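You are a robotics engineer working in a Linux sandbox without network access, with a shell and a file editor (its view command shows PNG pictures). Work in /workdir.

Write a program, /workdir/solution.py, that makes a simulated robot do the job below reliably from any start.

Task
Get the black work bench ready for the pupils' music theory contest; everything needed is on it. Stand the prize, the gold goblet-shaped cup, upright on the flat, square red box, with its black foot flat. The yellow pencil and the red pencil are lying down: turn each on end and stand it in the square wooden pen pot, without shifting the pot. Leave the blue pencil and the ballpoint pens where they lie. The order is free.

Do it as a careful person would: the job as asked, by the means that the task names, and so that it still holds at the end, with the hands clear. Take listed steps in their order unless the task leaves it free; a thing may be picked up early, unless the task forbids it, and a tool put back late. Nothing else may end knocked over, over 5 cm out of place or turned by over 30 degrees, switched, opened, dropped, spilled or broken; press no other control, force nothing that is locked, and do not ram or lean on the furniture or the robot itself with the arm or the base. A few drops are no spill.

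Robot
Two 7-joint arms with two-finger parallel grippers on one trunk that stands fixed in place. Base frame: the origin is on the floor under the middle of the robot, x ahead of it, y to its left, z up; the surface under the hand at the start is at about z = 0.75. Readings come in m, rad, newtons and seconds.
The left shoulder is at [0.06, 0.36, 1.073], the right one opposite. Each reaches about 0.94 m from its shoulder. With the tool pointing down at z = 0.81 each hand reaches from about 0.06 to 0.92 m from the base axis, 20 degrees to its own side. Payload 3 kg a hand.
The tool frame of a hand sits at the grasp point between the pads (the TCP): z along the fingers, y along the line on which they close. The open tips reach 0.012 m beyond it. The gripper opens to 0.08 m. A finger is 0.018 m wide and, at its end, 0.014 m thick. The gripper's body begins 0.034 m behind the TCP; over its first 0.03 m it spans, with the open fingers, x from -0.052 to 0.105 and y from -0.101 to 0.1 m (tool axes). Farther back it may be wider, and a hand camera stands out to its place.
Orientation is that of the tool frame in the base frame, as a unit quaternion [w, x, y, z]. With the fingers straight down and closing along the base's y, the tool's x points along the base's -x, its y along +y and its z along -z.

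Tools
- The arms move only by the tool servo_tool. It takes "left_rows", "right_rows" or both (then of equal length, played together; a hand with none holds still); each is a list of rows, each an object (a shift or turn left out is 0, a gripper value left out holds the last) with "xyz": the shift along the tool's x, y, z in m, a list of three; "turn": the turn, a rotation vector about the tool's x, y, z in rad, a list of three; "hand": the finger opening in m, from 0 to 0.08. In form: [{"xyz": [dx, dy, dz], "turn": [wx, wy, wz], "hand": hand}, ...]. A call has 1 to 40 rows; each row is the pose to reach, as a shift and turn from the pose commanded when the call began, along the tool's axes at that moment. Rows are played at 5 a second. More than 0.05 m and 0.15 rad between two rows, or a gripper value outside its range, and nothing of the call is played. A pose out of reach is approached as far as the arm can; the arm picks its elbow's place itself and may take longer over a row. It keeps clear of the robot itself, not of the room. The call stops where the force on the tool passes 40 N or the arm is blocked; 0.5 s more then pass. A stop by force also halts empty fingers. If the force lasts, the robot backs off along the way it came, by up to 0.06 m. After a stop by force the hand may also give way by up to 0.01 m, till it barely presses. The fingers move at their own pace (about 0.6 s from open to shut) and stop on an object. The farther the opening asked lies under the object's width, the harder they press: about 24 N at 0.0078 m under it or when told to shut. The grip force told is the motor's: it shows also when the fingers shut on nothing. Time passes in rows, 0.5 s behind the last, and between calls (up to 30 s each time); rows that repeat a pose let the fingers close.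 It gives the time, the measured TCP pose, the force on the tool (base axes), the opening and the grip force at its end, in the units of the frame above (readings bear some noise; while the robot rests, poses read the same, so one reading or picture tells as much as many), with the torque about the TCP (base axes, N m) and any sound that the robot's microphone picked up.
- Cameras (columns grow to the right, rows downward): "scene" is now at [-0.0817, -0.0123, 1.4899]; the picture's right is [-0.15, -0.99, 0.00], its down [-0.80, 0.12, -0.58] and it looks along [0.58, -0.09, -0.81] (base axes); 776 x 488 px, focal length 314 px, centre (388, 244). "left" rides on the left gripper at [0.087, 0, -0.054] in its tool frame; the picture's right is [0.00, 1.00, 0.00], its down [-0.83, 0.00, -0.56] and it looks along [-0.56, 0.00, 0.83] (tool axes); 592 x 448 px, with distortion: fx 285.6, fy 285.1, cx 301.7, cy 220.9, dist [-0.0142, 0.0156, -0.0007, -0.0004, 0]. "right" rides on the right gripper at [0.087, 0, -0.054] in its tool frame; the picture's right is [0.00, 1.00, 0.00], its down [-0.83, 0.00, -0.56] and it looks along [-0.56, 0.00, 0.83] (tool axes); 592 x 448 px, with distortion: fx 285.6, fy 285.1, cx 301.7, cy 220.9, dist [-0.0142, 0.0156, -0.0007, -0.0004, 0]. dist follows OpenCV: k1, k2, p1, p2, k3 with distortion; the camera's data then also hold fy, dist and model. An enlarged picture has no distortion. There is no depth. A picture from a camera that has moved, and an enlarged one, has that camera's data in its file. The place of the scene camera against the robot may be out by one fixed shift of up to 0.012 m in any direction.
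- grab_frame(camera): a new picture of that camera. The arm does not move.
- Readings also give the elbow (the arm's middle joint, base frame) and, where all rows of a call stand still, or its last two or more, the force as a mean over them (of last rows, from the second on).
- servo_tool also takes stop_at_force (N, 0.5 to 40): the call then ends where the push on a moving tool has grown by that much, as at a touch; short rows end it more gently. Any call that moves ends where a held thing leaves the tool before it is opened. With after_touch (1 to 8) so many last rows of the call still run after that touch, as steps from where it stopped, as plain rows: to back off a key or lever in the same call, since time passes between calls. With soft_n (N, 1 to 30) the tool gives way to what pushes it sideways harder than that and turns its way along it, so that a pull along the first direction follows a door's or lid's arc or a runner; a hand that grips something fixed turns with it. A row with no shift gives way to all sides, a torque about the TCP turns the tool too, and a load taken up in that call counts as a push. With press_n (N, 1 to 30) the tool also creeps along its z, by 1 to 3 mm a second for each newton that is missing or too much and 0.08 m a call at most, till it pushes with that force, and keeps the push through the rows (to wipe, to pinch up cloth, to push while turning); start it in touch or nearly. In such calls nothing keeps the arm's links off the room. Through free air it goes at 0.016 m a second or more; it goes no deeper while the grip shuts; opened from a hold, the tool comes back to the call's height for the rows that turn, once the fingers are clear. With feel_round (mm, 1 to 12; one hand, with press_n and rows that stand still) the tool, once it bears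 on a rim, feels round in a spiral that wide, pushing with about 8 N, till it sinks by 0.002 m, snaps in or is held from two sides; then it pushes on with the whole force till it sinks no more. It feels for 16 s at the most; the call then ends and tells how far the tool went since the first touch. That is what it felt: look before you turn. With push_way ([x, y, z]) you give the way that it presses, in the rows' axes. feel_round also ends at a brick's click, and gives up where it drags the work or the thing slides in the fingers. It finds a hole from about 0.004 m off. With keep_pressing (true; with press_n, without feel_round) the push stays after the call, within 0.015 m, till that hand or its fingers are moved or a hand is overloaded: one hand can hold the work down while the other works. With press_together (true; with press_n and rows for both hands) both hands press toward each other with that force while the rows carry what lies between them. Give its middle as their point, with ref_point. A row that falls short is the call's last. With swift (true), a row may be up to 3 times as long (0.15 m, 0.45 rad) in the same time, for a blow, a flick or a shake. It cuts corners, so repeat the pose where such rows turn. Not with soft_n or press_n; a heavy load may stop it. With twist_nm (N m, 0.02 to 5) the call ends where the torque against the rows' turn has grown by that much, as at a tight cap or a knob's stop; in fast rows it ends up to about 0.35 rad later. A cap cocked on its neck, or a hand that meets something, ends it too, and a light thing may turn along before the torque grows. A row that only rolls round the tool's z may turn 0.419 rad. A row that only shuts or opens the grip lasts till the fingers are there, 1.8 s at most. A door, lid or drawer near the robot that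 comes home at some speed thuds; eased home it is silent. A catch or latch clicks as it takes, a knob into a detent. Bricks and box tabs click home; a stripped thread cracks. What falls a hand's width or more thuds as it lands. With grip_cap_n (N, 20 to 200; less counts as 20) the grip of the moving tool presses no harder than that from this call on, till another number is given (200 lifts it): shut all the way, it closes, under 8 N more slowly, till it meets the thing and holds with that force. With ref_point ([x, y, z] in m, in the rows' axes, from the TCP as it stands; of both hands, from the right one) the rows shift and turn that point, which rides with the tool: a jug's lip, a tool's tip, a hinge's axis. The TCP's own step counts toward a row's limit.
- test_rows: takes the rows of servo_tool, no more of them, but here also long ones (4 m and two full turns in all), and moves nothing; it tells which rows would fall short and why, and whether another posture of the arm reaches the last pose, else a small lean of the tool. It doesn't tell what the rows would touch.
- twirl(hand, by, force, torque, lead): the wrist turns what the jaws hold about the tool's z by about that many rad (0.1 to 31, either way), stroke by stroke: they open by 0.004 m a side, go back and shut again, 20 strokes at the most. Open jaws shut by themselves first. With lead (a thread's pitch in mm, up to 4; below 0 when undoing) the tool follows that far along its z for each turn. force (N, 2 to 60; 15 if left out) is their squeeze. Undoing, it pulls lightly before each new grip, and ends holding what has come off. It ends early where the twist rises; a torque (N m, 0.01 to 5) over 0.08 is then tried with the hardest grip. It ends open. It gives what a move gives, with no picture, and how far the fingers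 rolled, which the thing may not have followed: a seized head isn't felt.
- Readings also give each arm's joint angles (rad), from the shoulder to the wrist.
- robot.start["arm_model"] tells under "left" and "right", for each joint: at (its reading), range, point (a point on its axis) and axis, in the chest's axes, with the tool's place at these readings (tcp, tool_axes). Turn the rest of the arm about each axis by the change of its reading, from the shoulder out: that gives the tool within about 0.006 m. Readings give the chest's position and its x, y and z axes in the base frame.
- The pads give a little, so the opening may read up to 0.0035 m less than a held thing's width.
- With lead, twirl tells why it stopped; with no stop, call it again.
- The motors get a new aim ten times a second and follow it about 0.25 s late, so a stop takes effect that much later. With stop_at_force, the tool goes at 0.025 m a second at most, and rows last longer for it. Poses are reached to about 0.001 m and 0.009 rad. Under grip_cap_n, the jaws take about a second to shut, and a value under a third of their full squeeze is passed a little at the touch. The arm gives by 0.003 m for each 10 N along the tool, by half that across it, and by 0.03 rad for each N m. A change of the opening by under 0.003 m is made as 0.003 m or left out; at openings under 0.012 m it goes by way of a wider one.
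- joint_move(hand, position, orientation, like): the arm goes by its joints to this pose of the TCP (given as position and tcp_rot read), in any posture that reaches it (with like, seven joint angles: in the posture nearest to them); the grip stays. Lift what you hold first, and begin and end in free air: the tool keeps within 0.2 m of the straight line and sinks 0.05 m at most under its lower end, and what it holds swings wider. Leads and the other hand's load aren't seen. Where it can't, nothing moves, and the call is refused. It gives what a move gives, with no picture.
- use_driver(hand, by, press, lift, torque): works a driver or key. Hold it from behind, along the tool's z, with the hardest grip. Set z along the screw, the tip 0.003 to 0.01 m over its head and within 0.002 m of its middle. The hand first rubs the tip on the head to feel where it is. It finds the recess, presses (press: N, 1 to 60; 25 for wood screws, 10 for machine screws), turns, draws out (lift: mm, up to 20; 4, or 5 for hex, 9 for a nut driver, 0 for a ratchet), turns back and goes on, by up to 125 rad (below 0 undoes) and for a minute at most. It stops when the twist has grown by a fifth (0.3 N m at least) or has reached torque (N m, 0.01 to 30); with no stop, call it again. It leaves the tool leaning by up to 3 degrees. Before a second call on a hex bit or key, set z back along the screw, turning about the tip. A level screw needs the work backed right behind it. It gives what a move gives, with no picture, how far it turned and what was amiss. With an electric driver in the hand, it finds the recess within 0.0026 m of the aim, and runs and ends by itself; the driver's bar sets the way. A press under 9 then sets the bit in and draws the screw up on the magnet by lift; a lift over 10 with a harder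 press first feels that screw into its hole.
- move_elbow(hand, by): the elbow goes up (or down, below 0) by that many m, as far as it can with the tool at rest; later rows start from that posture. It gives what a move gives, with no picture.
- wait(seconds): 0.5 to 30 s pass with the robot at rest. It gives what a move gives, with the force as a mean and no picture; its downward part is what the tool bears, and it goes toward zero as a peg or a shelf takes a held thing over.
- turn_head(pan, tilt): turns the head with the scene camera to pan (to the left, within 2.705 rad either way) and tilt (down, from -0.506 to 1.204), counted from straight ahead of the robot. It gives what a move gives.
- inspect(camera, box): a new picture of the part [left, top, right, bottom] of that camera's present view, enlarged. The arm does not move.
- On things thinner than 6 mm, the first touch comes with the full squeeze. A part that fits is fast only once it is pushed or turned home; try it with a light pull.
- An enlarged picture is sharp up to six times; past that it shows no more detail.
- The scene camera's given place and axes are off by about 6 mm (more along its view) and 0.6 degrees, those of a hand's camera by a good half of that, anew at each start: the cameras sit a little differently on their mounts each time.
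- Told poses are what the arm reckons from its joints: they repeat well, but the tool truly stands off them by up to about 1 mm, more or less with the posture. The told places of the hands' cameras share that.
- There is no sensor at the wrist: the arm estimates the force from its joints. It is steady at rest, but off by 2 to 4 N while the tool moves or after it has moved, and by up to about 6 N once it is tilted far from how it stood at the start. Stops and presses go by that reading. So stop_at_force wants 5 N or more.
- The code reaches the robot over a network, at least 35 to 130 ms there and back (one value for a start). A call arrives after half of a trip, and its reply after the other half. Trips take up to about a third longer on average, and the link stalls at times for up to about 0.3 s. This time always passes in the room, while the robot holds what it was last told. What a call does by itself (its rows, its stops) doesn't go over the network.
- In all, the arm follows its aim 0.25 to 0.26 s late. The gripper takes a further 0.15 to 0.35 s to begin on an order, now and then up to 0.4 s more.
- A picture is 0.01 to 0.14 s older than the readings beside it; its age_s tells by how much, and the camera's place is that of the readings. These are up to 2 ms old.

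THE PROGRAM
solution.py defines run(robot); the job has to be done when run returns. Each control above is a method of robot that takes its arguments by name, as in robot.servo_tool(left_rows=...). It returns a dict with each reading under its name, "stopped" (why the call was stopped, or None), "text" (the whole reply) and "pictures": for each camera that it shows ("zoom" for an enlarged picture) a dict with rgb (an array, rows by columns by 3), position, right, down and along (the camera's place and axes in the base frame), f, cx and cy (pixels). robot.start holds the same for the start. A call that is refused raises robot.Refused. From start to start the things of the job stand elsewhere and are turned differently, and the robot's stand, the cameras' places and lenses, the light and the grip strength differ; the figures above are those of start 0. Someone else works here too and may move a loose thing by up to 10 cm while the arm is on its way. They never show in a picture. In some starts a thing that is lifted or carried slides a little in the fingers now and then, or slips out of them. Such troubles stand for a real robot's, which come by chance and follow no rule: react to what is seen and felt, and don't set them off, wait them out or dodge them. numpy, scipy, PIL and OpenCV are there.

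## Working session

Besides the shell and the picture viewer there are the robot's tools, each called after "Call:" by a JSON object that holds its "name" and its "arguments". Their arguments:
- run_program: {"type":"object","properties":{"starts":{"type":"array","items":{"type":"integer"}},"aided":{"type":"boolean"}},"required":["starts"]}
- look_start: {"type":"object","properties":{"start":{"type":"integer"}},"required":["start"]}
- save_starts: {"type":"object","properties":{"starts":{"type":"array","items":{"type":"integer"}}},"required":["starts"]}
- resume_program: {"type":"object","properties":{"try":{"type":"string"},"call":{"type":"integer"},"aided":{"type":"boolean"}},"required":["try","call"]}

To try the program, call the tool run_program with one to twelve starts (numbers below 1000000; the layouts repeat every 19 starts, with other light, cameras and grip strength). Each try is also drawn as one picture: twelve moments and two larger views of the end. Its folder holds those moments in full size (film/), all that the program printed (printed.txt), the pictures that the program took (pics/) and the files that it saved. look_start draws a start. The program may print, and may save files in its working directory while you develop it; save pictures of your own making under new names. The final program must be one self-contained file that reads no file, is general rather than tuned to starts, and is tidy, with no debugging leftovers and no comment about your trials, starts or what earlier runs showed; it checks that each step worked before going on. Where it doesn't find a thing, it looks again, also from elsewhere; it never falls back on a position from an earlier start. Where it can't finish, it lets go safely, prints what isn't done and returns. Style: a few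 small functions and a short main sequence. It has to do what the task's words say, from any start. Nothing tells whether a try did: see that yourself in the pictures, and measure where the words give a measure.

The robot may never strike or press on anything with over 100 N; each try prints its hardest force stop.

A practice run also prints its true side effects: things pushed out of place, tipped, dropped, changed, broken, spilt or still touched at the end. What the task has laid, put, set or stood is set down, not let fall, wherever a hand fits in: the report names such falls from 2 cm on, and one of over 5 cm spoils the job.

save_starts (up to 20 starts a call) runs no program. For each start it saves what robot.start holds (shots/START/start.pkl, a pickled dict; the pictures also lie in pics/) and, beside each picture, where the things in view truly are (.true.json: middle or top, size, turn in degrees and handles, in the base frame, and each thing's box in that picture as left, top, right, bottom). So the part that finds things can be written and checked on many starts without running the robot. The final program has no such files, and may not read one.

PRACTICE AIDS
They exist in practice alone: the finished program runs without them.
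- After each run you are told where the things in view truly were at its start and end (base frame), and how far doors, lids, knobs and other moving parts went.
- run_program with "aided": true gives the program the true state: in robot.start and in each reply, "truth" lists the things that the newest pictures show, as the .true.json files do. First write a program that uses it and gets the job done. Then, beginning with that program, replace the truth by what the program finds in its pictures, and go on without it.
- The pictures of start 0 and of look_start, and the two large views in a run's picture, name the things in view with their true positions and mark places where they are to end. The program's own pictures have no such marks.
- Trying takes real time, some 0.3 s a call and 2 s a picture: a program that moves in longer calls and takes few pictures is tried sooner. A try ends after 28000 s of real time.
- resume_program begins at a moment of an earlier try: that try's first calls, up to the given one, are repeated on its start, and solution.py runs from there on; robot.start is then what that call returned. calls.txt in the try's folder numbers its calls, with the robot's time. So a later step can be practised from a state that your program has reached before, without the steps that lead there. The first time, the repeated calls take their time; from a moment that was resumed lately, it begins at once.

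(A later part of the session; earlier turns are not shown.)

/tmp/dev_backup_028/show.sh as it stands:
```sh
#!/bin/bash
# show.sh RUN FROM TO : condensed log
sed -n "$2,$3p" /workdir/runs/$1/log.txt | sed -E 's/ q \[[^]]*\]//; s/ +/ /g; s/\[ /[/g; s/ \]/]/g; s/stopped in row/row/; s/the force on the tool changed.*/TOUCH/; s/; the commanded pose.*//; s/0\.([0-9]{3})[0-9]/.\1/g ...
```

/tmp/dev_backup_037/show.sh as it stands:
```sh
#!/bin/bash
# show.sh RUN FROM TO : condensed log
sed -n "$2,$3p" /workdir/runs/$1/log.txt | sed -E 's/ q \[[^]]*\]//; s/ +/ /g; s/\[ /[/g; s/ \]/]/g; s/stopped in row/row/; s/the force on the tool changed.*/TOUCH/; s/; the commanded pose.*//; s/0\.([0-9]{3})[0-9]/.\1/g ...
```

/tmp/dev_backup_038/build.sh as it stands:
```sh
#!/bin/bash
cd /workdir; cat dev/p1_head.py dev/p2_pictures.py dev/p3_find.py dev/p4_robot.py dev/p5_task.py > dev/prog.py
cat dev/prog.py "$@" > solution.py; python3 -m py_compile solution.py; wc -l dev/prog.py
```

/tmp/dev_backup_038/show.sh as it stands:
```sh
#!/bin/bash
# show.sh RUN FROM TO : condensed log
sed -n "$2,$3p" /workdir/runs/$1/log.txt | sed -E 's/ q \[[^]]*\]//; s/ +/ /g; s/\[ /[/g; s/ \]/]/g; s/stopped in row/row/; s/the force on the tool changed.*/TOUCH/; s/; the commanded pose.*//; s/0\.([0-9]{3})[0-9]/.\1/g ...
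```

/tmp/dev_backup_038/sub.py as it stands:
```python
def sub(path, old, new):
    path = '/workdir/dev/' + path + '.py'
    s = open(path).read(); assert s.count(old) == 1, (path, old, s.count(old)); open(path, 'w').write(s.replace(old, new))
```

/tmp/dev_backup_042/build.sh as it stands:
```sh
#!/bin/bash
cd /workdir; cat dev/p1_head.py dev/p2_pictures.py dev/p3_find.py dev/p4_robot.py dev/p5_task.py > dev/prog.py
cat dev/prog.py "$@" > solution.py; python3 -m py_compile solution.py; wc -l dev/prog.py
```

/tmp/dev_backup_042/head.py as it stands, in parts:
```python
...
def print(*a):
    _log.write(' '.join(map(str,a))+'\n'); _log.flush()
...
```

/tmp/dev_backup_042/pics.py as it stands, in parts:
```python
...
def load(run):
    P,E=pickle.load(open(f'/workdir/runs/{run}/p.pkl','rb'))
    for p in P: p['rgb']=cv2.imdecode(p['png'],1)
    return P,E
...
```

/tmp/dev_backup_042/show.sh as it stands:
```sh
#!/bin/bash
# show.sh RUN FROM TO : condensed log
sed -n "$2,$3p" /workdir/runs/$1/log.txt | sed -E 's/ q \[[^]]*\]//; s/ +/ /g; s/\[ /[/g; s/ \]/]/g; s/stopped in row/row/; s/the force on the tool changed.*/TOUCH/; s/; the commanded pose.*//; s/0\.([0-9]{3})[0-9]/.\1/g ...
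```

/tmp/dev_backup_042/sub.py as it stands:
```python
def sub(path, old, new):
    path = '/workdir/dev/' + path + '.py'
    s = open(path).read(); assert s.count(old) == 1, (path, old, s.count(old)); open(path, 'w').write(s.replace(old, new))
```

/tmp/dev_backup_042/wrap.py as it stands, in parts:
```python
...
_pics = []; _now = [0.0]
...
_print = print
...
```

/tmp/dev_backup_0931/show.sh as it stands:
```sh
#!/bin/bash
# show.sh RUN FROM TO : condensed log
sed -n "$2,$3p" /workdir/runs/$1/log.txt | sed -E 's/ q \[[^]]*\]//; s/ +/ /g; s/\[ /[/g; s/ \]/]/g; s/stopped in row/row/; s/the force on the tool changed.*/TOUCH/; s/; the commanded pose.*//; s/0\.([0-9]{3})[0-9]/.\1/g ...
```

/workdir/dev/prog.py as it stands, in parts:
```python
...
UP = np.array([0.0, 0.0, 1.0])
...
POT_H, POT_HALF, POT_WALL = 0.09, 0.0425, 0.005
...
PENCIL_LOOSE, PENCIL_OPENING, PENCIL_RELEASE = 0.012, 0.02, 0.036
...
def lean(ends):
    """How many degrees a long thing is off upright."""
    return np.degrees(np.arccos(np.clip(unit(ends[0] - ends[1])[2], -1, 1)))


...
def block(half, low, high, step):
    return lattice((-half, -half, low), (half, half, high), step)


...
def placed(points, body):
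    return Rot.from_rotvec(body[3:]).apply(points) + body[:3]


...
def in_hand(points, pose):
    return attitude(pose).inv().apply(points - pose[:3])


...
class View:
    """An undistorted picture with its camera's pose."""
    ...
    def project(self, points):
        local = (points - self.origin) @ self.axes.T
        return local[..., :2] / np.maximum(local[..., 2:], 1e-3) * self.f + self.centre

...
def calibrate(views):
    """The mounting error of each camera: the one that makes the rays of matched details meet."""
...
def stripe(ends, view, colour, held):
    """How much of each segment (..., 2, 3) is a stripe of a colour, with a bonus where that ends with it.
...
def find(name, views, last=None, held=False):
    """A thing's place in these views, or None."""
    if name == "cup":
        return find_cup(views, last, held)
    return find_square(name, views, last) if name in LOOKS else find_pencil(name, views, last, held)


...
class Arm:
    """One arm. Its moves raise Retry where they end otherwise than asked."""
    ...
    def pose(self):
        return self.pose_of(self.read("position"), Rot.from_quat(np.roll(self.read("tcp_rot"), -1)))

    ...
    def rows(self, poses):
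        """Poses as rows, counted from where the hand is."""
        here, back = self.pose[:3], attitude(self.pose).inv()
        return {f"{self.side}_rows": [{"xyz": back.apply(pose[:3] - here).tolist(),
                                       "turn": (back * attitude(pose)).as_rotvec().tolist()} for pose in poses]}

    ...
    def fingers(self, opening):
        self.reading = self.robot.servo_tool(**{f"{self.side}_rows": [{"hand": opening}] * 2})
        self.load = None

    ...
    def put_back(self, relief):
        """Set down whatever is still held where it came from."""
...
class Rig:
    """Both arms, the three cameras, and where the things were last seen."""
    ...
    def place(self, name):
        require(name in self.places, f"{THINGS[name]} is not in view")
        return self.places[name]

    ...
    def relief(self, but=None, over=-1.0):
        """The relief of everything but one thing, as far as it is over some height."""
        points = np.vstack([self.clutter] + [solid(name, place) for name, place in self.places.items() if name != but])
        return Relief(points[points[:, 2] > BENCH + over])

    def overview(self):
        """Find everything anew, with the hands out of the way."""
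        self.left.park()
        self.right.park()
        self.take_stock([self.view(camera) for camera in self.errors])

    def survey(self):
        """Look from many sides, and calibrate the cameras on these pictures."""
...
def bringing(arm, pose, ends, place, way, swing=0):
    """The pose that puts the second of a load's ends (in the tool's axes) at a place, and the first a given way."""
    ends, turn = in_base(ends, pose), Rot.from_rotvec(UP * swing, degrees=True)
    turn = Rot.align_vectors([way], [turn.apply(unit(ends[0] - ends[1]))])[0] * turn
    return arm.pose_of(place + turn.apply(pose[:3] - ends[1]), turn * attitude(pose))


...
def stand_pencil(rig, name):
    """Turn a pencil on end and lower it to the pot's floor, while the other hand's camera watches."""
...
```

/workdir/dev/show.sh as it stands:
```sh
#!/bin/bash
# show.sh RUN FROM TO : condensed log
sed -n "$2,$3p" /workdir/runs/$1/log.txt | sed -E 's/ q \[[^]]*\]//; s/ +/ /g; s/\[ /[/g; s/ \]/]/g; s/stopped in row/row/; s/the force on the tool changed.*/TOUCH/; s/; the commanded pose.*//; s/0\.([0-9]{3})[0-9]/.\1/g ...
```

View /tmp/s.png

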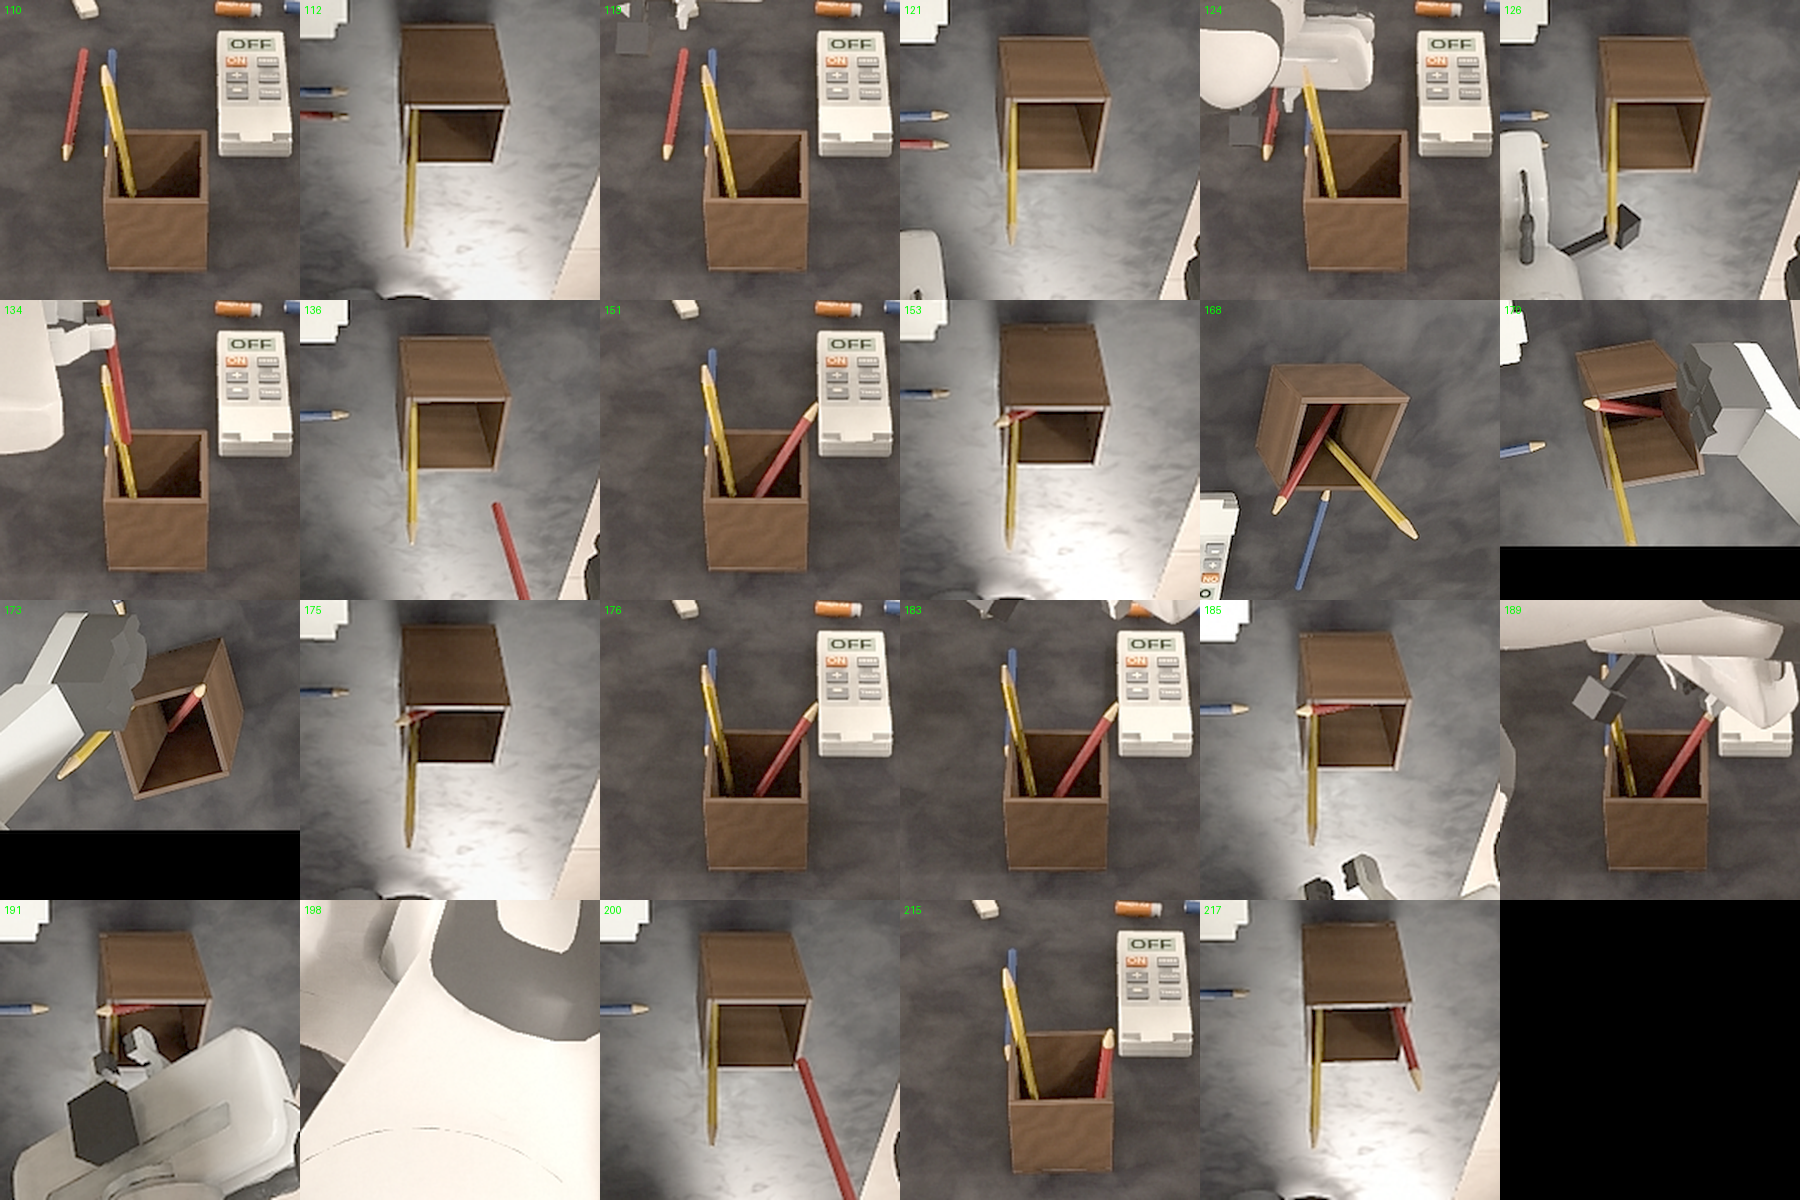

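```bash
cd /workdir && python3 - <<'E'
import sys; sys.path.insert(0,'/workdir/dev')
from sub import sub
sub('p5_task','''        foot = pot[:3] + 0.026 * out + POT_WALL * UP
        goal = bringing(arm, pose, ends, foot, UP + 0.05 * out, yaw - pose[3])''','''        foot = pot[:3] + PENCIL_FOOT * out + POT_WALL * UP
        goal = bringing(arm, pose, ends, foot, UP + PENCIL_SLOPE * out, yaw - pose[3])''')
sub('p1_head','''PENCIL_LOOSE, PENCIL_OPENING, PENCIL_RELEASE = 0.012, 0.02, 0.036
''','''PENCIL_LOOSE, PENCIL_OPENING, PENCIL_RELEASE = 0.012, 0.02, 0.036
PENCIL_FOOT, PENCIL_SLOPE = 0.026, 0.05  # along each side of the pot, from its middle
''')
E
cat > dev/leanx.py <<'E'

# ---- experiment: stand the yellow pencil tip up with several leans
_find_cup = find_cup
_info = []; _rel = Arm.release
def _truth(arm):
    arm.robot.inspect(camera='right', box=[0, 0, 592, 448])
    T = _pics[-1]['truth']
    p = [t for t in T if t['name'] == 'pencil' and t['centre'][2] > 0.78]
    return '%s t%d y%d' % (np.round((np.array(p[0]['centre'][:2]) - _pot) * 1000).astype(int), p[0]['tilt'], p[0]['yaw']) if p else '?'
def _release(self):
    _info.append(_truth(self)); self.fingers(PENCIL_LOOSE); _info.append(_truth(self)); self.fingers(PENCIL_RELEASE); _info.append(_truth(self))
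Arm.release = _release
def _penalty(self, pose):
    d = pose[:2] - self.place('pot')[:2]
    return (0 if d[1] > 0 and d[0] * _side > 0 else 20) if len(pose) == 4 else 0
Rig.penalty = _penalty
def _run(robot):
    global PENCIL_SLOPE, _pot, _side
    rig = Rig(robot); rig.survey()
    _pot = np.array([t['centre'][:2] for p in _pics for t in p['truth'] if t['name'] == 'pen pot'][0])
    for k in range(12):
        _info.clear(); PENCIL_SLOPE = (0.05, 0.035, 0.02)[k % 3]; _side = (1, -1)[k % 2]
        try:
            stand_pencil(rig, 'yellow'); rig.overview()
            p = rig.place('yellow')
            _print(PENCIL_SLOPE, *_info, '-> L%.0f' % lean(p), _truth(rig.left), sep=' | ')
            if lean(p) > 25: rig.survey()
        except Retry as problem:
            _print('x', str(problem)[:50])
            for arm in (rig.left, rig.right):
                arm.put_back(rig.relief(but=arm.load))
            rig.survey()

def find_cup(views, last, held):
    return last if last is not None else _find_cup(views, last, held)
E
dev/build.sh dev/wrap.py dev/leanx.py
```

```text
933 dev/prog.py
```

Call:
{"name": "run_program", "arguments": {"starts": [90001,90007], "aided": true}}

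```text
start 90001: the program ran to its end; ended at 808 s after 500 calls; force stops 0; side effects: none; picture: runs/044_start90001/film.png
truly, at the start (base frame, m): cup trophy middle [0.684, -0.183, 0.85], turned 66.0 degrees; medal box middle [0.487, -0.197, 0.767], turned 179.0 degrees; pencil middle [0.81, 0.202, 0.754], turned -6.0 degrees; pen pot top [0.64, 0.08, 0.755], turned 0.0 degrees; pencil middle [0.81, 0.167, 0.754], turned -2.0 degrees; pen pot middle [0.64, 0.08, 0.795], turned 0.0 degrees; pencil middle [0.81, 0.132, 0.754], turned 2.0 degrees; air conditioner remote battery cover middle [0.754, -0.01, 0.78], turned to 0.0 degrees (shut 0.0, open 115.0); air conditioner remote cooler key middle [0.802, 0.006, 0.774], slid to -0.0 (shut 0.0, open 0.003); battery tester test key middle [0.763, -0.17, 0.774], slid to -0.0 (shut 0.0, open 0.003); mobile phone home key middle [0.766, -0.307, 0.759], slid to -0.0 (shut 0.0, open 0.001); air conditioner remote warmer key middle [0.826, 0.006, 0.774], slid to -0.0 (shut 0.0, open 0.003); air conditioner remote timer key middle [0.802, -0.026, 0.774], slid to -0.0 (shut 0.0, open 0.003); air conditioner remote power key middle [0.85, 0.006, 0.774], slid to -0.0 (shut 0.0, open 0.003); air conditioner remote middle [0.82, -0.01, 0.761], turned -90.0 degrees; air conditioner remote swing key middle [0.826, -0.026, 0.774], slid to -0.0 (shut 0.0, open 0.003)
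truly, at the end (base frame, m): cup trophy middle [0.684, -0.183, 0.85], turned 66.0 degrees; medal box middle [0.487, -0.197, 0.767], turned 179.0 degrees; pencil middle [0.613, 0.104, 0.835], turned -105.0 degrees; pen pot top [0.641, 0.08, 0.755], turned 0.0 degrees; pencil middle [0.81, 0.167, 0.754], turned -2.0 degrees; label printer power key middle [0.774, -0.444, 0.776], slid to -0.0 (shut 0.0, open 0.003); mobile phone home key middle [0.766, -0.307, 0.759], slid to -0.0 (shut 0.0, open 0.001); label printer letter z key middle [0.799, -0.442, 0.776], slid to -0.0 (shut 0.0, open 0.003); label printer letter a key middle [0.817, -0.437, 0.776], slid to -0.0 (shut 0.0, open 0.003); label printer letter s key middle [0.817, -0.454, 0.776], slid to -0.0 (shut 0.0, open 0.003); label printer letter q key middle [0.835, -0.432, 0.776], slid to -0.0 (shut 0.0, open 0.003); label printer letter w key middle [0.835, -0.449, 0.776], slid to -0.0 (shut 0.0, open 0.003); battery tester test key middle [0.763, -0.17, 0.774], slid to -0.0 (shut 0.0, open 0.003); mobile phone middle [0.83, -0.3, 0.754], turned -84.0 degrees; label printer battery cover middle [0.901, -0.455, 0.782], turned to 0.0 degrees (shut 0.0, open 115.0); battery tester middle [0.798, -0.17, 0.761], turned -90.0 degrees
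truly, parts that move: air conditioner remote battery cover turns from 0 (shut) to 115 (open) degrees: 0 at the start, 0 to 0 on the way, 0 at the end; air conditioner remote cooler key slides from 0 (shut) to 3 (open) mm: -0 at the start, -0 to -0 on the way, -0 at the end; battery tester test key slides from 0 (shut) to 3 (open) mm: -0 at the start, -0 to -0 on the way, -0 at the end; mobile phone home key slides from 0 (shut) to 1 (open) mm: -0 at the start, -0 to -0 on the way, -0 at the end; air conditioner remote warmer key slides from 0 (shut) to 3 (open) mm: -0 at the start, -0 to -0 on the way, -0 at the end; air conditioner remote timer key slides from 0 (shut) to 3 (open) mm: -0 at the start, -0 to -0 on the way, -0 at the end; air conditioner remote power key slides from 0 (shut) to 3 (open) mm: -0 at the start, -0 to -0 on the way, -0 at the end; air conditioner remote swing key slides from 0 (shut) to 3 (open) mm: -0 at the start, -0 to -0 on the way, -0 at the end
x the planned grasp no longer fits the yellow pencil
0.035 | [-29  30] t93 y-41 | [-27  28] t90 y46 | [-27  28] t90 y-134 | -> L0 | [-27  28] t90 y46
0.02 | [27 25] t90 y-146 | [26 24] t90 y-164 | [25 24] t90 y16 | -> L1 | [25 24] t90 y16
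x the planned grasp no longer fits the yellow pencil
0.035 | [29 30] t86 y-114 | [29 33] t85 y-107 | [29 33] t85 y-107 | -> L7 | [29 33] t85 y-107
0.02 | [-28  25] t92 y-47 | [-26  23] t90 y111 | [-26  24] t91 y-68 | -> L1 | [-26  24] t91 y-68
x the planned grasp no longer fits the yellow pencil
x the planned grasp no longer fits the yellow pencil
x the planned grasp no longer fits the yellow pencil
0.05 | [-29  28] t95 y-46 | [-27  29] t95 y-44 | [-15  32] t95 y-43 | -> L50 | [-8  8] t131 y-45
0.035 | [30 26] t87 y-120 | [31 26] t86 y-132 | [33 33] t81 y-120 | -> L10 | [33 33] t81 y-120
0.02 | [-27  26] t91 y-61 | [-25  21] t87 y120 | [-27  26] t92 y-82 | -> L2 | [-27  24] t90 y75

start 90007: the program ran to its end; ended at 782 s after 507 calls; force stops 0; side effects: none; picture: runs/044_start90007/film.png
truly, at the start (base frame, m): cup trophy middle [0.652, -0.22, 0.85], turned -108.0 degrees; medal box middle [0.491, -0.254, 0.767], turned -3.0 degrees; pencil middle [0.81, 0.252, 0.754], turned -6.0 degrees; pen pot top [0.64, 0.13, 0.755], turned 0.0 degrees; pencil middle [0.81, 0.217, 0.754], turned -2.0 degrees; pen pot middle [0.64, 0.13, 0.795], turned 0.0 degrees; battery tester test key middle [0.763, -0.12, 0.774], slid to -0.0 (shut 0.0, open 0.003); battery tester middle [0.798, -0.12, 0.761], turned -90.0 degrees; battery tester bay spring middle [0.83, -0.095, 0.768], slid to -0.0 (shut 0.0, open 0.003); mobile phone middle [0.83, -0.25, 0.754], turned -84.0 degrees; pencil middle [0.81, 0.182, 0.754], turned 2.0 degrees; air conditioner remote battery cover middle [0.754, 0.04, 0.78], turned to 0.0 degrees (shut 0.0, open 115.0); label printer power key middle [0.774, -0.394, 0.776], slid to -0.0 (shut 0.0, open 0.003); label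 printer letter z key middle [0.799, -0.392, 0.776], slid to -0.0 (shut 0.0, open 0.003); air conditioner remote timer key middle [0.802, 0.024, 0.774], slid to -0.0 (shut 0.0, open 0.003); label printer letter a key middle [0.817, -0.387, 0.776], slid to -0.0 (shut 0.0, open 0.003)
truly, at the end (base frame, m): cup trophy middle [0.652, -0.22, 0.85], turned -108.0 degrees; medal box middle [0.491, -0.254, 0.767], turned -3.0 degrees; pencil middle [0.613, 0.155, 0.835], turned 9.0 degrees; pen pot top [0.64, 0.13, 0.755], turned 0.0 degrees; pencil middle [0.81, 0.217, 0.754], turned -2.0 degrees; label printer power key middle [0.774, -0.394, 0.776], slid to -0.0 (shut 0.0, open 0.003); label printer clear key middle [0.774, -0.44, 0.776], slid to -0.0 (shut 0.0, open 0.003); label printer letter z key middle [0.799, -0.392, 0.776], slid to -0.0 (shut 0.0, open 0.003); label printer letter x key middle [0.799, -0.409, 0.776], slid to -0.0 (shut 0.0, open 0.003); label printer letter c key middle [0.799, -0.426, 0.776], slid to -0.0 (shut 0.0, open 0.003); label printer letter a key middle [0.817, -0.387, 0.776], slid to -0.0 (shut 0.0, open 0.003); label printer letter v key middle [0.799, -0.443, 0.776], slid to -0.0 (shut 0.0, open 0.003); label printer letter s key middle [0.817, -0.404, 0.776], slid to -0.0 (shut 0.0, open 0.003); label printer letter d key middle [0.817, -0.421, 0.776], slid to -0.0 (shut 0.0, open 0.003); label printer letter f key middle [0.817, -0.438, 0.776], slid to -0.0 (shut 0.0, open 0.003); label printer letter q key middle [0.835, -0.382, 0.776], slid to -0.0 (shut 0.0, open 0.003)
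truly, parts that move: battery tester test key slides from 0 (shut) to 3 (open) mm: -0 at the start, -0 to -0 on the way, -0 at the end; battery tester bay spring slides from 0 (shut) to 3 (open) mm: -0 at the start, -0 to -0 on the way, -0 at the end; air conditioner remote battery cover turns from 0 (shut) to 115 (open) degrees: 0 at the start, 0 to 0 on the way, 0 at the end; label printer power key slides from 0 (shut) to 3 (open) mm: -0 at the start, -0 to -0 on the way, -0 at the end; label printer letter z key slides from 0 (shut) to 3 (open) mm: -0 at the start, -0 to -0 on the way, -0 at the end; air conditioner remote timer key slides from 0 (shut) to 3 (open) mm: -0 at the start, -0 to -0 on the way, -0 at the end; label printer letter a key slides from 0 (shut) to 3 (open) mm: -0 at the start, -0 to -0 on the way, -0 at the end; label printer letter q key slides from 0 (shut) to 3 (open) mm: -0 at the start, -0 to -0 on the way, -0 at the end
0.05 | [30 29] t92 y-136 | [31 33] t94 y-120 | [31 33] t94 y-120 | -> L7 | [31 33] t94 y-120
0.035 | [-28  27] t87 y-51 | [-31  33] t83 y-58 | [-33  33] t82 y-49 | -> L9 | [-33  33] t82 y-49
x stopped in row 5 (left hand): the held thing left 
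x stopped in row 11 (left hand): the held thing left
x stopped in row 6 (left hand): the held thing left 
0.02 | [-28  25] t90 y-55 | [-26  22] t90 y16 | [-27  22] t89 y16 | -> L1 | [-26  22] t90 y16
x the planned grasp no longer fits the yellow pencil
x the planned grasp no longer fits the yellow pencil
x the planned grasp no longer fits the yellow pencil
0.05 | [-30  30] t91 y-51 | [-33  33] t91 y-49 | [-33  33] t91 y-49 | -> L8 | [-33  33] t91 y-49
0.035 | [27 28] t87 y-139 | [27 32] t85 y-115 | [33 33] t81 y-139 | -> L10 | [33 33] t81 y-137
0.02 | [-28  26] t91 y-38 | [-26  25] t90 y9 | [-26  25] t90 y-171 | -> L2 | [-27  25] t90 y9
```

```bash
cd /workdir && cp /tmp/solution_final_c.py solution.py && echo "clean build restored"
```

```text
clean build restored
```

```bash
cd /workdir && n=$(grep -n "yellow .* lean 5[01] " runs/044_start90001/log.txt | head -1 | cut -d: -f1); dev/show.sh 044_start90001 $((n-42)) $((n+1)) | grep -v -E "test .* ok| box | cup | pot "; echo; grep -B1 -A3 "TOUCH\|force on the tool" runs/044_start90007/log.txt | sed -E 's/ q \[[^]]*\]//; s/ +/ /g; s/the force on the tool changed.*/TOUCH/' | cut -c1-150 | head -50
```

```text
 see 135 yellow [.613 .103 .827] lean 2 hd 91 92/105/106/85/102/93/115/75/86 ERR [-0. -0. -8.] -68/91 2.1s
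 see 135 red [.820 0.166 .754] lean 90 hd -2 140/168/158/168/172/24/145/153/159 ERR [11. -1. 0.] -2/30 1.7s
354 597.7 r 10 [.720 -.158 1.1408] [90. 0.2 0.] F [-1.3, -0.8, 0.8] w 0.08 0.0 
355 test 8 left hand would fall short: row 4, 5, 6, 7, 8 (row 4: the arm would meet the other arm; short by 0.03 m and 0.087 rad; another posture of the arm reaches the l
356 test 8 left hand would fall short: row 4, 5, 6, 7, 8 (row 4: the arm would meet the other arm; short by 0.018 m and 1.536 rad; another posture of the arm reaches the 
357 test 8 left hand would fall short: row 4, 5, 6, 7, 8 (row 4: the arm would meet the other arm; short by 0.03 m and 0.087 rad; another posture of the arm reaches the l
358 test 8 left hand would fall short: row 4, 5, 6, 7, 8 (row 4: the arm would meet the other arm; short by 0.018 m and 1.501 rad; another posture of the arm reaches the 
361 599.5 l 2 [.660 0.36 1.1292] [-90.2 5.2 0.2] F [-1.8, -0.7, 0.1] w .020 0.0 
362 602.5 l 12 [.613 .105 1.0331] [-89.2 -10.1 -0.] F [0.1, 1.5, 1.3] w .020 0.0 
 see 138 yellow [.614 .102 .827] lean 3 hd 105 88/108/144 ERR [1. -1. -7.] -68/91 0.4s
366 605.2 l 4 [0.614 .106 1.0332] [-75.5 -10.2 -0.2] F [-0.6, -0.1, 1.3] w .020 0.0 
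367 610.7 l 22 [.614 .104 .933] [-75.5 -10.2 -0.2] F [-0.5, -0.2, 0.1] w .020 0.0 7 
 see 141 yellow [.614 .102 .829] lean 4 hd 112 61/106/140 ERR [1. -1. -5.] -68/91 0.5s
371 613.3 l 4 [.612 .107 0.933] [-68.3 -9.7 0.2] F [-1.0, -1.5, 0.0] w .020 0.0 
372 615.9 l 10 [.612 .106 0.896] [-68.4 -9.7 0.2] F [-1.0, 1.0, 0.8] w .020 0.1 7 
373 617.3 l 2 [0.613 .106 .896] [-68.4 -9.8 -0.1] F [-0.9, 1.0, 0.8] w 0.008 25.4 
375 619.5 l 7 [.612 0.106 1.0263] [-68.4 -9.8 -0.] F [0.1, -0.8, -0.8] w .008 25.0 
376 620.8 l 3 [0.607 .113 1.0261] [-74.7 -10.3 1.8] F [-0.8, -2.1, -2.0] w .008 24.6 
 see 144 yellow [.608 .113 .952] lean 3 hd -109 128/163/155 ERR [-0. 1. -13.] 56/90 0.4s
381 623.2 l 3 [.606 .113 1.0166] [-75. -4.2 2.5] F [-1.2, -0.3, 1.6] w .008 25.0 
382 628.4 l 21 [.606 .113 .926] [-75.1 -4.9 2.6] F [-1.0, -0.8, 1.6] w .008 24.7 7 
383 633.0 l 36 [.606 .113 .895] [-75. -4.8 2.5] F [-0.1, -0.6, 0.0] w .008 25.0 7 row 20 (left hand): TOUCH
384 634.2 l 16 [.606 .113 .895] [-75. -4.8 2.5] F [-1.3, -0.2, 0.3] w .008 25.1 7 row 3 (left hand): TOUCH
386 635.8 l 2 [0.607 .113 .895] [-75. -4.8 2.5] F [-1.3, -0.3, 0.3] w .012 0.1 
388 637.4 l 2 [.606 .113 .895] [-75. -4.8 2.5] F [-1.3, -0.3, 0.2] w .036 0.1 
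390 639.3 l 6 [.605 .107 .955] [-75. -4.8 2.5] F [-0.8, -0.6, -2.4] w .036 0.1 
391 641.5 l 8 [0.606 0.108 1.12] [-75. -4.8 2.5] F [-0.1, -0.9, -1.4] w .036 0.1 
392 644.0 l 0 [.660 .359 1.1298] [-89.9 5.2 -0.] F [-1.6, -0.6, 1.0] w .036 0.1 
393 646.5 r 0 [.660 -.359 1.1294] [89.9 4.9 -0.1] F [-0.3, -0.4, 0.6] w 0.08 0.2 
 see 150 yellow [.635 .084 .808] lean 50 hd 134 77/73/62 ERR [3. -4. -2.] -45/131 0.3s
 see 150 red [.821 .166 .753] lean 90 hd -2 161/167/154 ERR [11. -1. -0.] -2/30 0.3s

49 89.7 l 21 [0.6688 0.172 0.9094] [105. -75.9 3.5] F [0.0, -0.9, -1.3] w 0.0059 35.2 7 
50 93.8 l 36 [0.6695 0.1726 0.8816] [105. -75.9 3.5] F [-1.1, -1.4, -1.1] w 0.0059 35.4 7 stopped in row 18 (left hand): TOUCH
51 95.0 l 17 [0.6693 0.1722 0.8816] [105. -75.9 3.5] F [0.3, -1.3, -1.1] w 0.0059 35.5 7 stopped in row 3 (left hand): TOUCH
53 96.4 l 2 [0.6693 0.1721 0.8815] [105. -75.9 3.5] F [0.3, -1.4, -1.4] w 0.0122 0.0 
55 97.9 l 2 [0.6693 0.1721 0.8816] [105. -75.9 3.5] F [0.2, -1.4, -1.4] w 0.036 0.0 
57 99.9 l 7 [0.6545 0.2286 0.8965] [105. -75.9 3.5] F [0.9, -0.5, -0.3] w 0.036 0.1 
--
96 156.1 l 21 [0.6097 0.159 0.9227] [-75. 44.3 2. ] F [0.0, -0.9, 0.6] w 0.0079 35.4 7 
97 160.6 l 36 [0.6102 0.1585 0.8924] [-74.8 44.5 2.1] F [-0.4, -0.4, -0.2] w 0.0079 35.2 7 stopped in row 19 (left hand): TOUCH
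98 161.7 l 16 [0.6097 0.1586 0.892 ] [-74.8 44.4 2.2] F [-0.9, 0.0, -1.0] w 0.0079 34.9 7 stopped in row 3 (left hand): TOUCH
100 163.2 l 2 [0.6098 0.1587 0.892 ] [-74.8 44.4 2.2] F [-0.7, 0.1, -1.4] w 0.0119 0.1 
102 164.6 l 2 [0.6098 0.1587 0.892 ] [-74.8 44.4 2.2] F [-0.8, 0.0, -1.4] w 0.0356 0.0 
104 166.5 l 6 [0.5973 0.1985 0.935 ] [-74.8 44.4 2.2] F [0.2, -0.4, -0.8] w 0.0356 0.0 
--
276 434.2 l 20 [0.6101 0.1576 0.9286] [-75.4 54.5 0.8] F [0.0, -1.0, 0.2] w 0.0066 35.3 7 
277 438.7 l 36 [0.6107 0.1578 0.8977] [-75.4 54.7 1. ] F [-0.4, -1.7, -0.3] w 0.0066 35.0 7 stopped in row 20 (left hand): TOUCH
278 439.8 l 15 [0.6104 0.1578 0.8977] [-75.4 54.7 1. ] F [0.1, -0.4, -0.3] w 0.0066 35.4 7 stopped in row 3 (left hand): TOUCH
280 441.3 l 2 [0.6104 0.1579 0.8977] [-75.4 54.7 1. ] F [-0.1, -0.4, -0.2] w 0.0116 0.1 
282 442.7 l 2 [0.6104 0.1579 0.8977] [-75.4 54.7 1. ] F [0.0, -0.3, -0.3] w 0.0356 0.1 
284 444.8 l 7 [0.5973 0.2044 0.9322] [-75.3 54.7 0.9] F [0.0, -1.4, -0.9] w 0.0356 0.0 
--
409 647.6 l 21 [0.6051 0.1651 0.9243] [-60.1 -5.4 0.7] F [-0.1, 0.4, -0.6] w 0.0079 35.3 7 
410 652.0 l 36 [0.6058 0.1657 0.8938] [-60.1 -5.4 0.7] F [0.4, 0.3, -0.5] w 0.0079 35.0 7 stopped in row 19 (left hand): TOUCH
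411 653.2 l 16 [0.6055 0.1655 0.8938] [-60.1 -5.4 0.7] F [0.0, -0.1, 0.0] w 0.0079 35.0 7 stopped in row 3 (left hand): TOUCH
413 654.6 l 2 [0.6056 0.1655 0.8938] [-60.1 -5.4 0.7] F [0.2, -0.2, -0.7] w 0.0119 0.0 
415 655.9 l 2 [0.6057 0.1655 0.8938] [-60.1 -5.4 0.7] F [0.3, -0.2, -0.7] w 0.036 0.2 
417 657.9 l 7 [0.6073 0.1599 0.9535] [-60.1 -5.4 0.7] F [0.1, 0.8, -0.6] w 0.036 0.1 
--
450 704.0 l 21 [0.6688 0.158 0.916 ] [105.2 -44.8 2. ] F [0.5, -0.6, 0.4] w 0.0083 34.9 7 
451 708.3 l 36 [0.6693 0.1581 0.8867] [105.3 -44.8 2. ] F [-0.6, -1.1, -0.9] w 0.0083 35.3 7 stopped in row 19 (left hand): TOUCH
452 709.5 l 16 [0.6694 0.1582 0.8867] [105.3 -44.8 2. ] F [0.5, -1.4, -1.5] w 0.0083 34.8 7 stopped in row 3 (left hand): TOUCH
454 711.0 l 2 [0.6687 0.1581 0.8868] [104.8 -44.8 2. ] F [-0.6, -0.1, -1.3] w 0.0122 0.1 
456 712.3 l 2 [0.6687 0.1581 0.8868] [104.8 -44.8 2. ] F [-0.6, -0.1, -1.1] w 0.036 0.0 
458 714.3 l 7 [0.6597 0.1995 0.9293] [104.6 -44.7 2.1] F [-0.2, -0.7, -0.6] w 0.036 0.1 
--
491 763.0 l 20 [0.6119 0.1552 0.9146] [-75.3 45.9 1.9] F [-1.0, -0.6, -0.8] w 0.0079 34.9 7 
492 767.1 l 36 [0.6113 0.1552 0.886 ] [-75.3 45.9 1.9] F [-0.5, 0.5, 0.4] w 0.0076 35.6 7 stopped in row 18 (left hand): TOUCH
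493 768.4 l 17 [0.6114 0.1553 0.886 ] [-75.4 45.9 1.8] F [-1.4, 0.1, -0.1] w 0.0076 35.2 7 stopped in row 3 (left hand): TOUCH
495 769.8 l 2 [0.6115 0.1553 0.886 ] [-75.4 45.9 1.8] F [-1.2, -0.1, -0.5] w 0.0116 0.0 
497 771.2 l 2 [0.6115 0.1553 0.886 ] [-75.4 45.9 1.8] F [-1.3, -0.1, -0.4] w 0.0356 0.0 
499 773.1 l 6 [0.5989 0.1968 0.9285] [-75.3 45.9 1.9] F [0.6, 0.0, -1.2] w 0.0356 0.1 
```

```bash
cd /workdir && cmp solution.py /tmp/solution_final_c.py && echo clean; cat > /tmp/re06.py <<'E'
import sys,json,glob,numpy as np,cv2
sys.path.insert(0,'/workdir/dev')
import prog as P
from PIL import Image
D='/workdir/runs/043_start90006/pics/'
np.set_printoptions(precision=4,suppress=True,linewidth=200)
ns=[int(f[-13:-10]) for f in sorted(glob.glob(D+'*_zoom.json'))]; print(ns)
def pic(n):
    d=json.load(open(D+f'{n:03d}_zoom.json')); d['rgb']=np.array(Image.open(D+f'{n:03d}_zoom.png').convert('RGB')); return d
def survey(n0):
    k=ns.index(n0); V=[P.View(c,pic(n),np.zeros(6)) for c,n in zip(['left']*4+['right']*4+['scene'],ns[k-8:k+1])]
    return P.calibrate(V),V
def hand(n):
    d=pic(n); A=np.array([d['right'],d['down'],d['along']]); T=np.array([[0,1,0],[-.8305,0,-.557],[-.557,0,.8305]])
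    R=P.Rot.from_matrix(A.T@T); pos=np.array(d['position'])-R.apply([.087,0,-.054])
    yaw,roll,pitch=R.as_euler('ZXY',degrees=True); return np.r_[pos,yaw,-pitch%360-180,roll]
err,V=survey(176); pot=P.find('pot',V); print('pot',pot); rows=[]
for tri in ((134,135,136),(198,199,200)):
    v=[P.View(c,pic(n),err[c]) for c,n in zip(('scene','left','right'),tri)]
    h=hand(tri[1]); red=P.find('red',v,h[:3]+np.outer([0.01,-0.13],P.UP),True); p=P.find('pot',v,pot)
    print(tri,'hand',h,'\n red',red.ravel(),'lean',P.lean(red),'in hand',P.in_hand(red,h).ravel(),'\n pot',p,[round(float(P.stripe(red,x,'red',True)),2) for x in v])
    t=[]
    for x,n in zip(v,tri):
        im=pic(n)['rgb'].copy()
        for q in x.project(np.linspace(red[0],red[1],6)): cv2.circle(im,tuple(np.int_(q)),3,(0,255,0),1)
        for q in x.project(P.placed(P.block(P.POT_HALF,0,P.POT_H,0.07),p)): cv2.circle(im,tuple(np.int_(q)),2,(0,255,255),-1)
        t.append(cv2.resize(im,(640,480)))
    rows.append(np.hstack(t))
cv2.imwrite('/tmp/o.png',np.vstack(rows)[...,::-1])
E
python3 /tmp/re06.py; sed -n 165,185p runs/043_start90006/calls.txt
```

```text
clean
[10, 13, 15, 18, 20, 23, 25, 28, 29, 33, 34, 35, 39, 40, 41, 47, 48, 49, 52, 53, 54, 68, 69, 70, 78, 79, 80, 84, 85, 86, 93, 94, 95, 110, 111, 112, 119, 120, 121, 124, 125, 126, 134, 135, 136, 151, 152, 153, 159, 161, 164, 166, 168, 170, 173, 175, 176, 183, 184, 185, 189, 190, 191, 198, 199, 200, 215, 216, 217]
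pot [0.5902 0.031  0.75   0.     0.     1.5706]
(134, 135, 136) hand [  0.5553   0.0697   1.0196 102.6071 -86.2792  -2.0899] 
 red [0.5561 0.0613 1.0324 0.5637 0.0507 0.8931] lean 5.356132826747919 in hand [ 0.0133  0.0006  0.0075 -0.1251  0.0007  0.0286] 
 pot [0.59   0.0284 0.75   0.     0.     1.5777] [0.87, 0.75, 1.11]
(198, 199, 200) hand [  0.5512   0.0015   1.0236 -32.0663  59.4706   3.8773] 
 red [ 0.5587 -0.0027  1.0229  0.5647  0.007   0.8834] lean 4.665258795239549 in hand [-0.0037  0.0004  0.0078  0.1169  0.0023  0.0788] 
 pot [0.5887 0.0269 0.75   0.     0.     1.6806] [0.0, 0.76, 1.04]
165 266.6 s test_rows
166 268.6 s servo_tool
167 272.2 s servo_tool
168 272.2 s inspect
169 272.5 s inspect
170 272.6 s inspect
171 273.3 s test_rows
172 274.5 s servo_tool
173 279.6 s servo_tool
174 283.7 s servo_tool
175 284.9 s servo_tool
176 286.4 s servo_tool
177 287.8 s servo_tool
178 289.6 s servo_tool
179 292.0 s servo_tool
180 296.1 s joint_move
181 297.3 s servo_tool
182 299.6 s joint_move
183 299.7 s inspect
184 300.0 s inspect
185 300.1 s inspect
```

View /tmp/o.png

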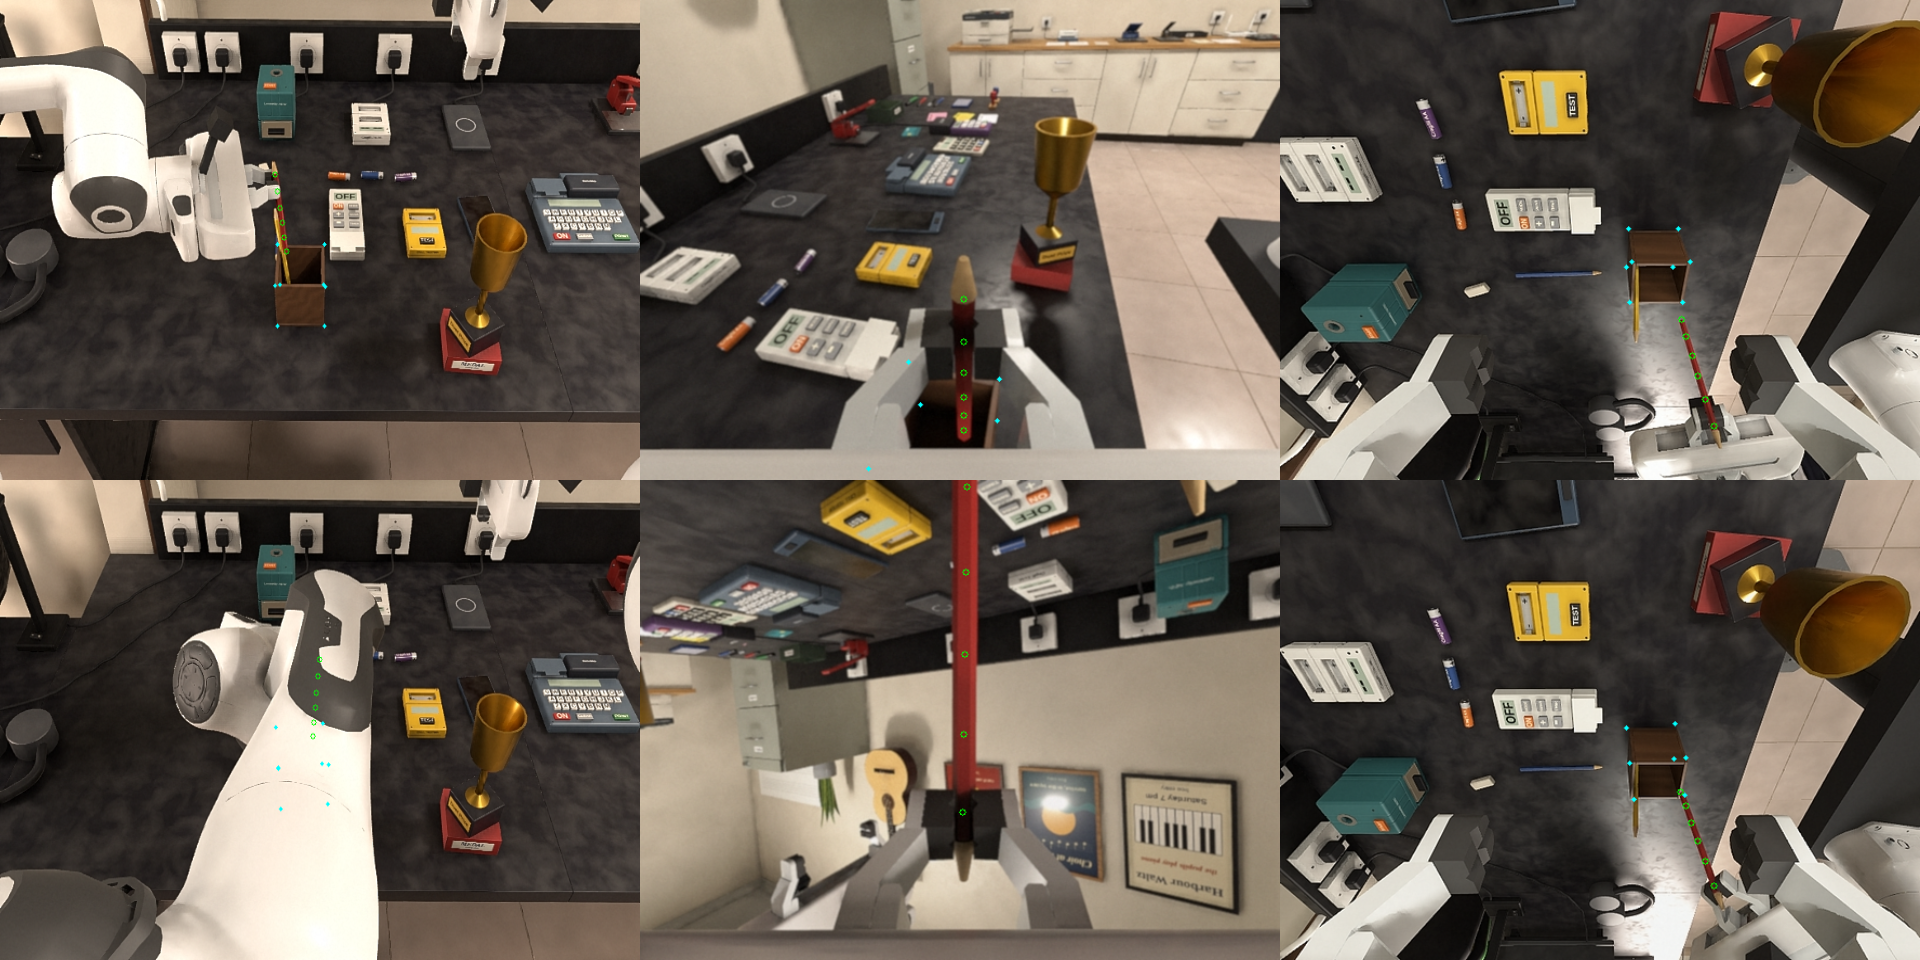

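```bash
cd /workdir && python3 - <<'E'
import re,glob,numpy as np
rows=[]
for f in sorted(glob.glob('runs/0[1-4]*/log.txt')):
    for line in open(f):
        m=re.match(r'\s+see (\d+) (pot|box) \[([^\]]*)\] yaw (\S+) (\S+) ERR \[([^\]]*)\] (-?\d+)/',line)
        if not m: continue
        fits=sorted(map(int,m[5].split('/'))); e=np.array(m[6].split(),float)[:2]; dy=(float(m[4])-int(m[7])+45)%90-45
        rows.append((m[2],len(fits),fits[-2],*e,dy))
for name in ('pot','box'):
    for title,sel in (('survey',lambda r:r[1]==9),('second<=15',lambda r:r[1]==3 and r[2]<=15),('15..30',lambda r:r[1]==3 and 15<r[2]<=30),('>30',lambda r:r[1]==3 and r[2]>30)):
        A=np.array([r[3:] for r in rows if r[0]==name and sel(r)])
        if len(A):
            d=np.hypot(A[:,0],A[:,1]); corner=d+np.abs(np.radians(A[:,2]))*44
            print(name,title,len(A),'mean',A.mean(0).round(1),'shift p50/95/max',np.percentile(d,[50,95,100]).round(1),'yaw',np.percentile(abs(A[:,2]),[50,95,100]).round(1),'corner',np.percentile(corner,[50,95,100]).round(1))
E
```

```text
pot second<=15 2 mean [-1.  -2.5  0.8] shift p50/95/max [2.7 5.1 5.4] yaw [0.8 1.2 1.2] corner [3.3 5.5 5.7]
pot 15..30 5 mean [-0.4 -0.2 -0.1] shift p50/95/max [1.4 3.8 4. ] yaw [0.5 0.9 0.9] corner [2.  3.9 4.1]
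pot >30 809 mean [-0.2 -0.4  0.3] shift p50/95/max [1.  2.2 5.4] yaw [0.4 1.3 5.8] corner [1.5 3.2 8.6]
box survey 286 mean [-0.1  2.   0. ] shift p50/95/max [2.  3.2 5.8] yaw [0.2 0.6 0.8] corner [2.2 3.4 5.9]
box >30 191 mean [-0.6  0.4  0.1] shift p50/95/max [2.2 4.1 6.1] yaw [0.4 1.2 1.7] corner [2.5 4.3 6.8]
```

```bash
cd /workdir && python3 - <<'E'
import re,glob,numpy as np
for f in sorted(glob.glob('runs/0[1-4]*/log.txt')):
    for line in open(f):
        m=re.match(r'\s+see (\d+) (pot) \[([^\]]*)\] yaw (\S+) (\S+) ERR \[([^\]]*)\] (-?\d+)/',line)
        if not m: continue
        e=np.array(m[6].split(),float)[:2]; dy=(float(m[4])-int(m[7])+45)%90-45
        if np.hypot(*e)+abs(np.radians(dy))*44>4.6: print(f.split('/')[1],m[1],m[5],e,round(dy,1))
n=k=0
for f in sorted(glob.glob('runs/0[2-4]*/log.txt')):
    for line in open(f):
        m=re.match(r'\s+see (\d+) (pot|box) \[([^\]]*)\] yaw (\S+) (\S+)',line)
        if m and m[5].count('/')==2:
            n+=1
            if sorted(map(int,m[5].split('/')))[-2]<=15: k+=1; print('single',f.split('/')[1],m[1],m[2],m[3],m[4],m[5]) if k<25 else 0
print(n,k)
E
```

```text
015_start22 56 73/11/52 [-3.  2.] 2.2
017_start25 77 51/15/38 [ 4. -1.] -5.8
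036_start24 71 0/0/59 [-2. -5.] 0.4
036_start24 92 59/1/64 [-1. -5.] 1.4
038_start1 146 51/4/51 [-0. -2.] 3.5
044_start90001 89 52/15/45 [ 0. -5.] 0.3
044_start90001 182 52/12/51 [ 2. -5.] 3.0
single 027_start123 14 pot 0.5888 0.1339 0.795  89.1 10/53/0
single 028_start127 56 box  0.4616 -0.3315  0.767  213.4 68/0/5
single 029_start5006 14 pot 0.5885 0.134  0.795  -4.1 6/51/0
single 036_start20 95 pot 0.5889 0.1299 0.795  92.2 11/3/55
single 036_start24 71 pot 0.586  0.0754 0.795  92.4 0/0/59
1454 5
```

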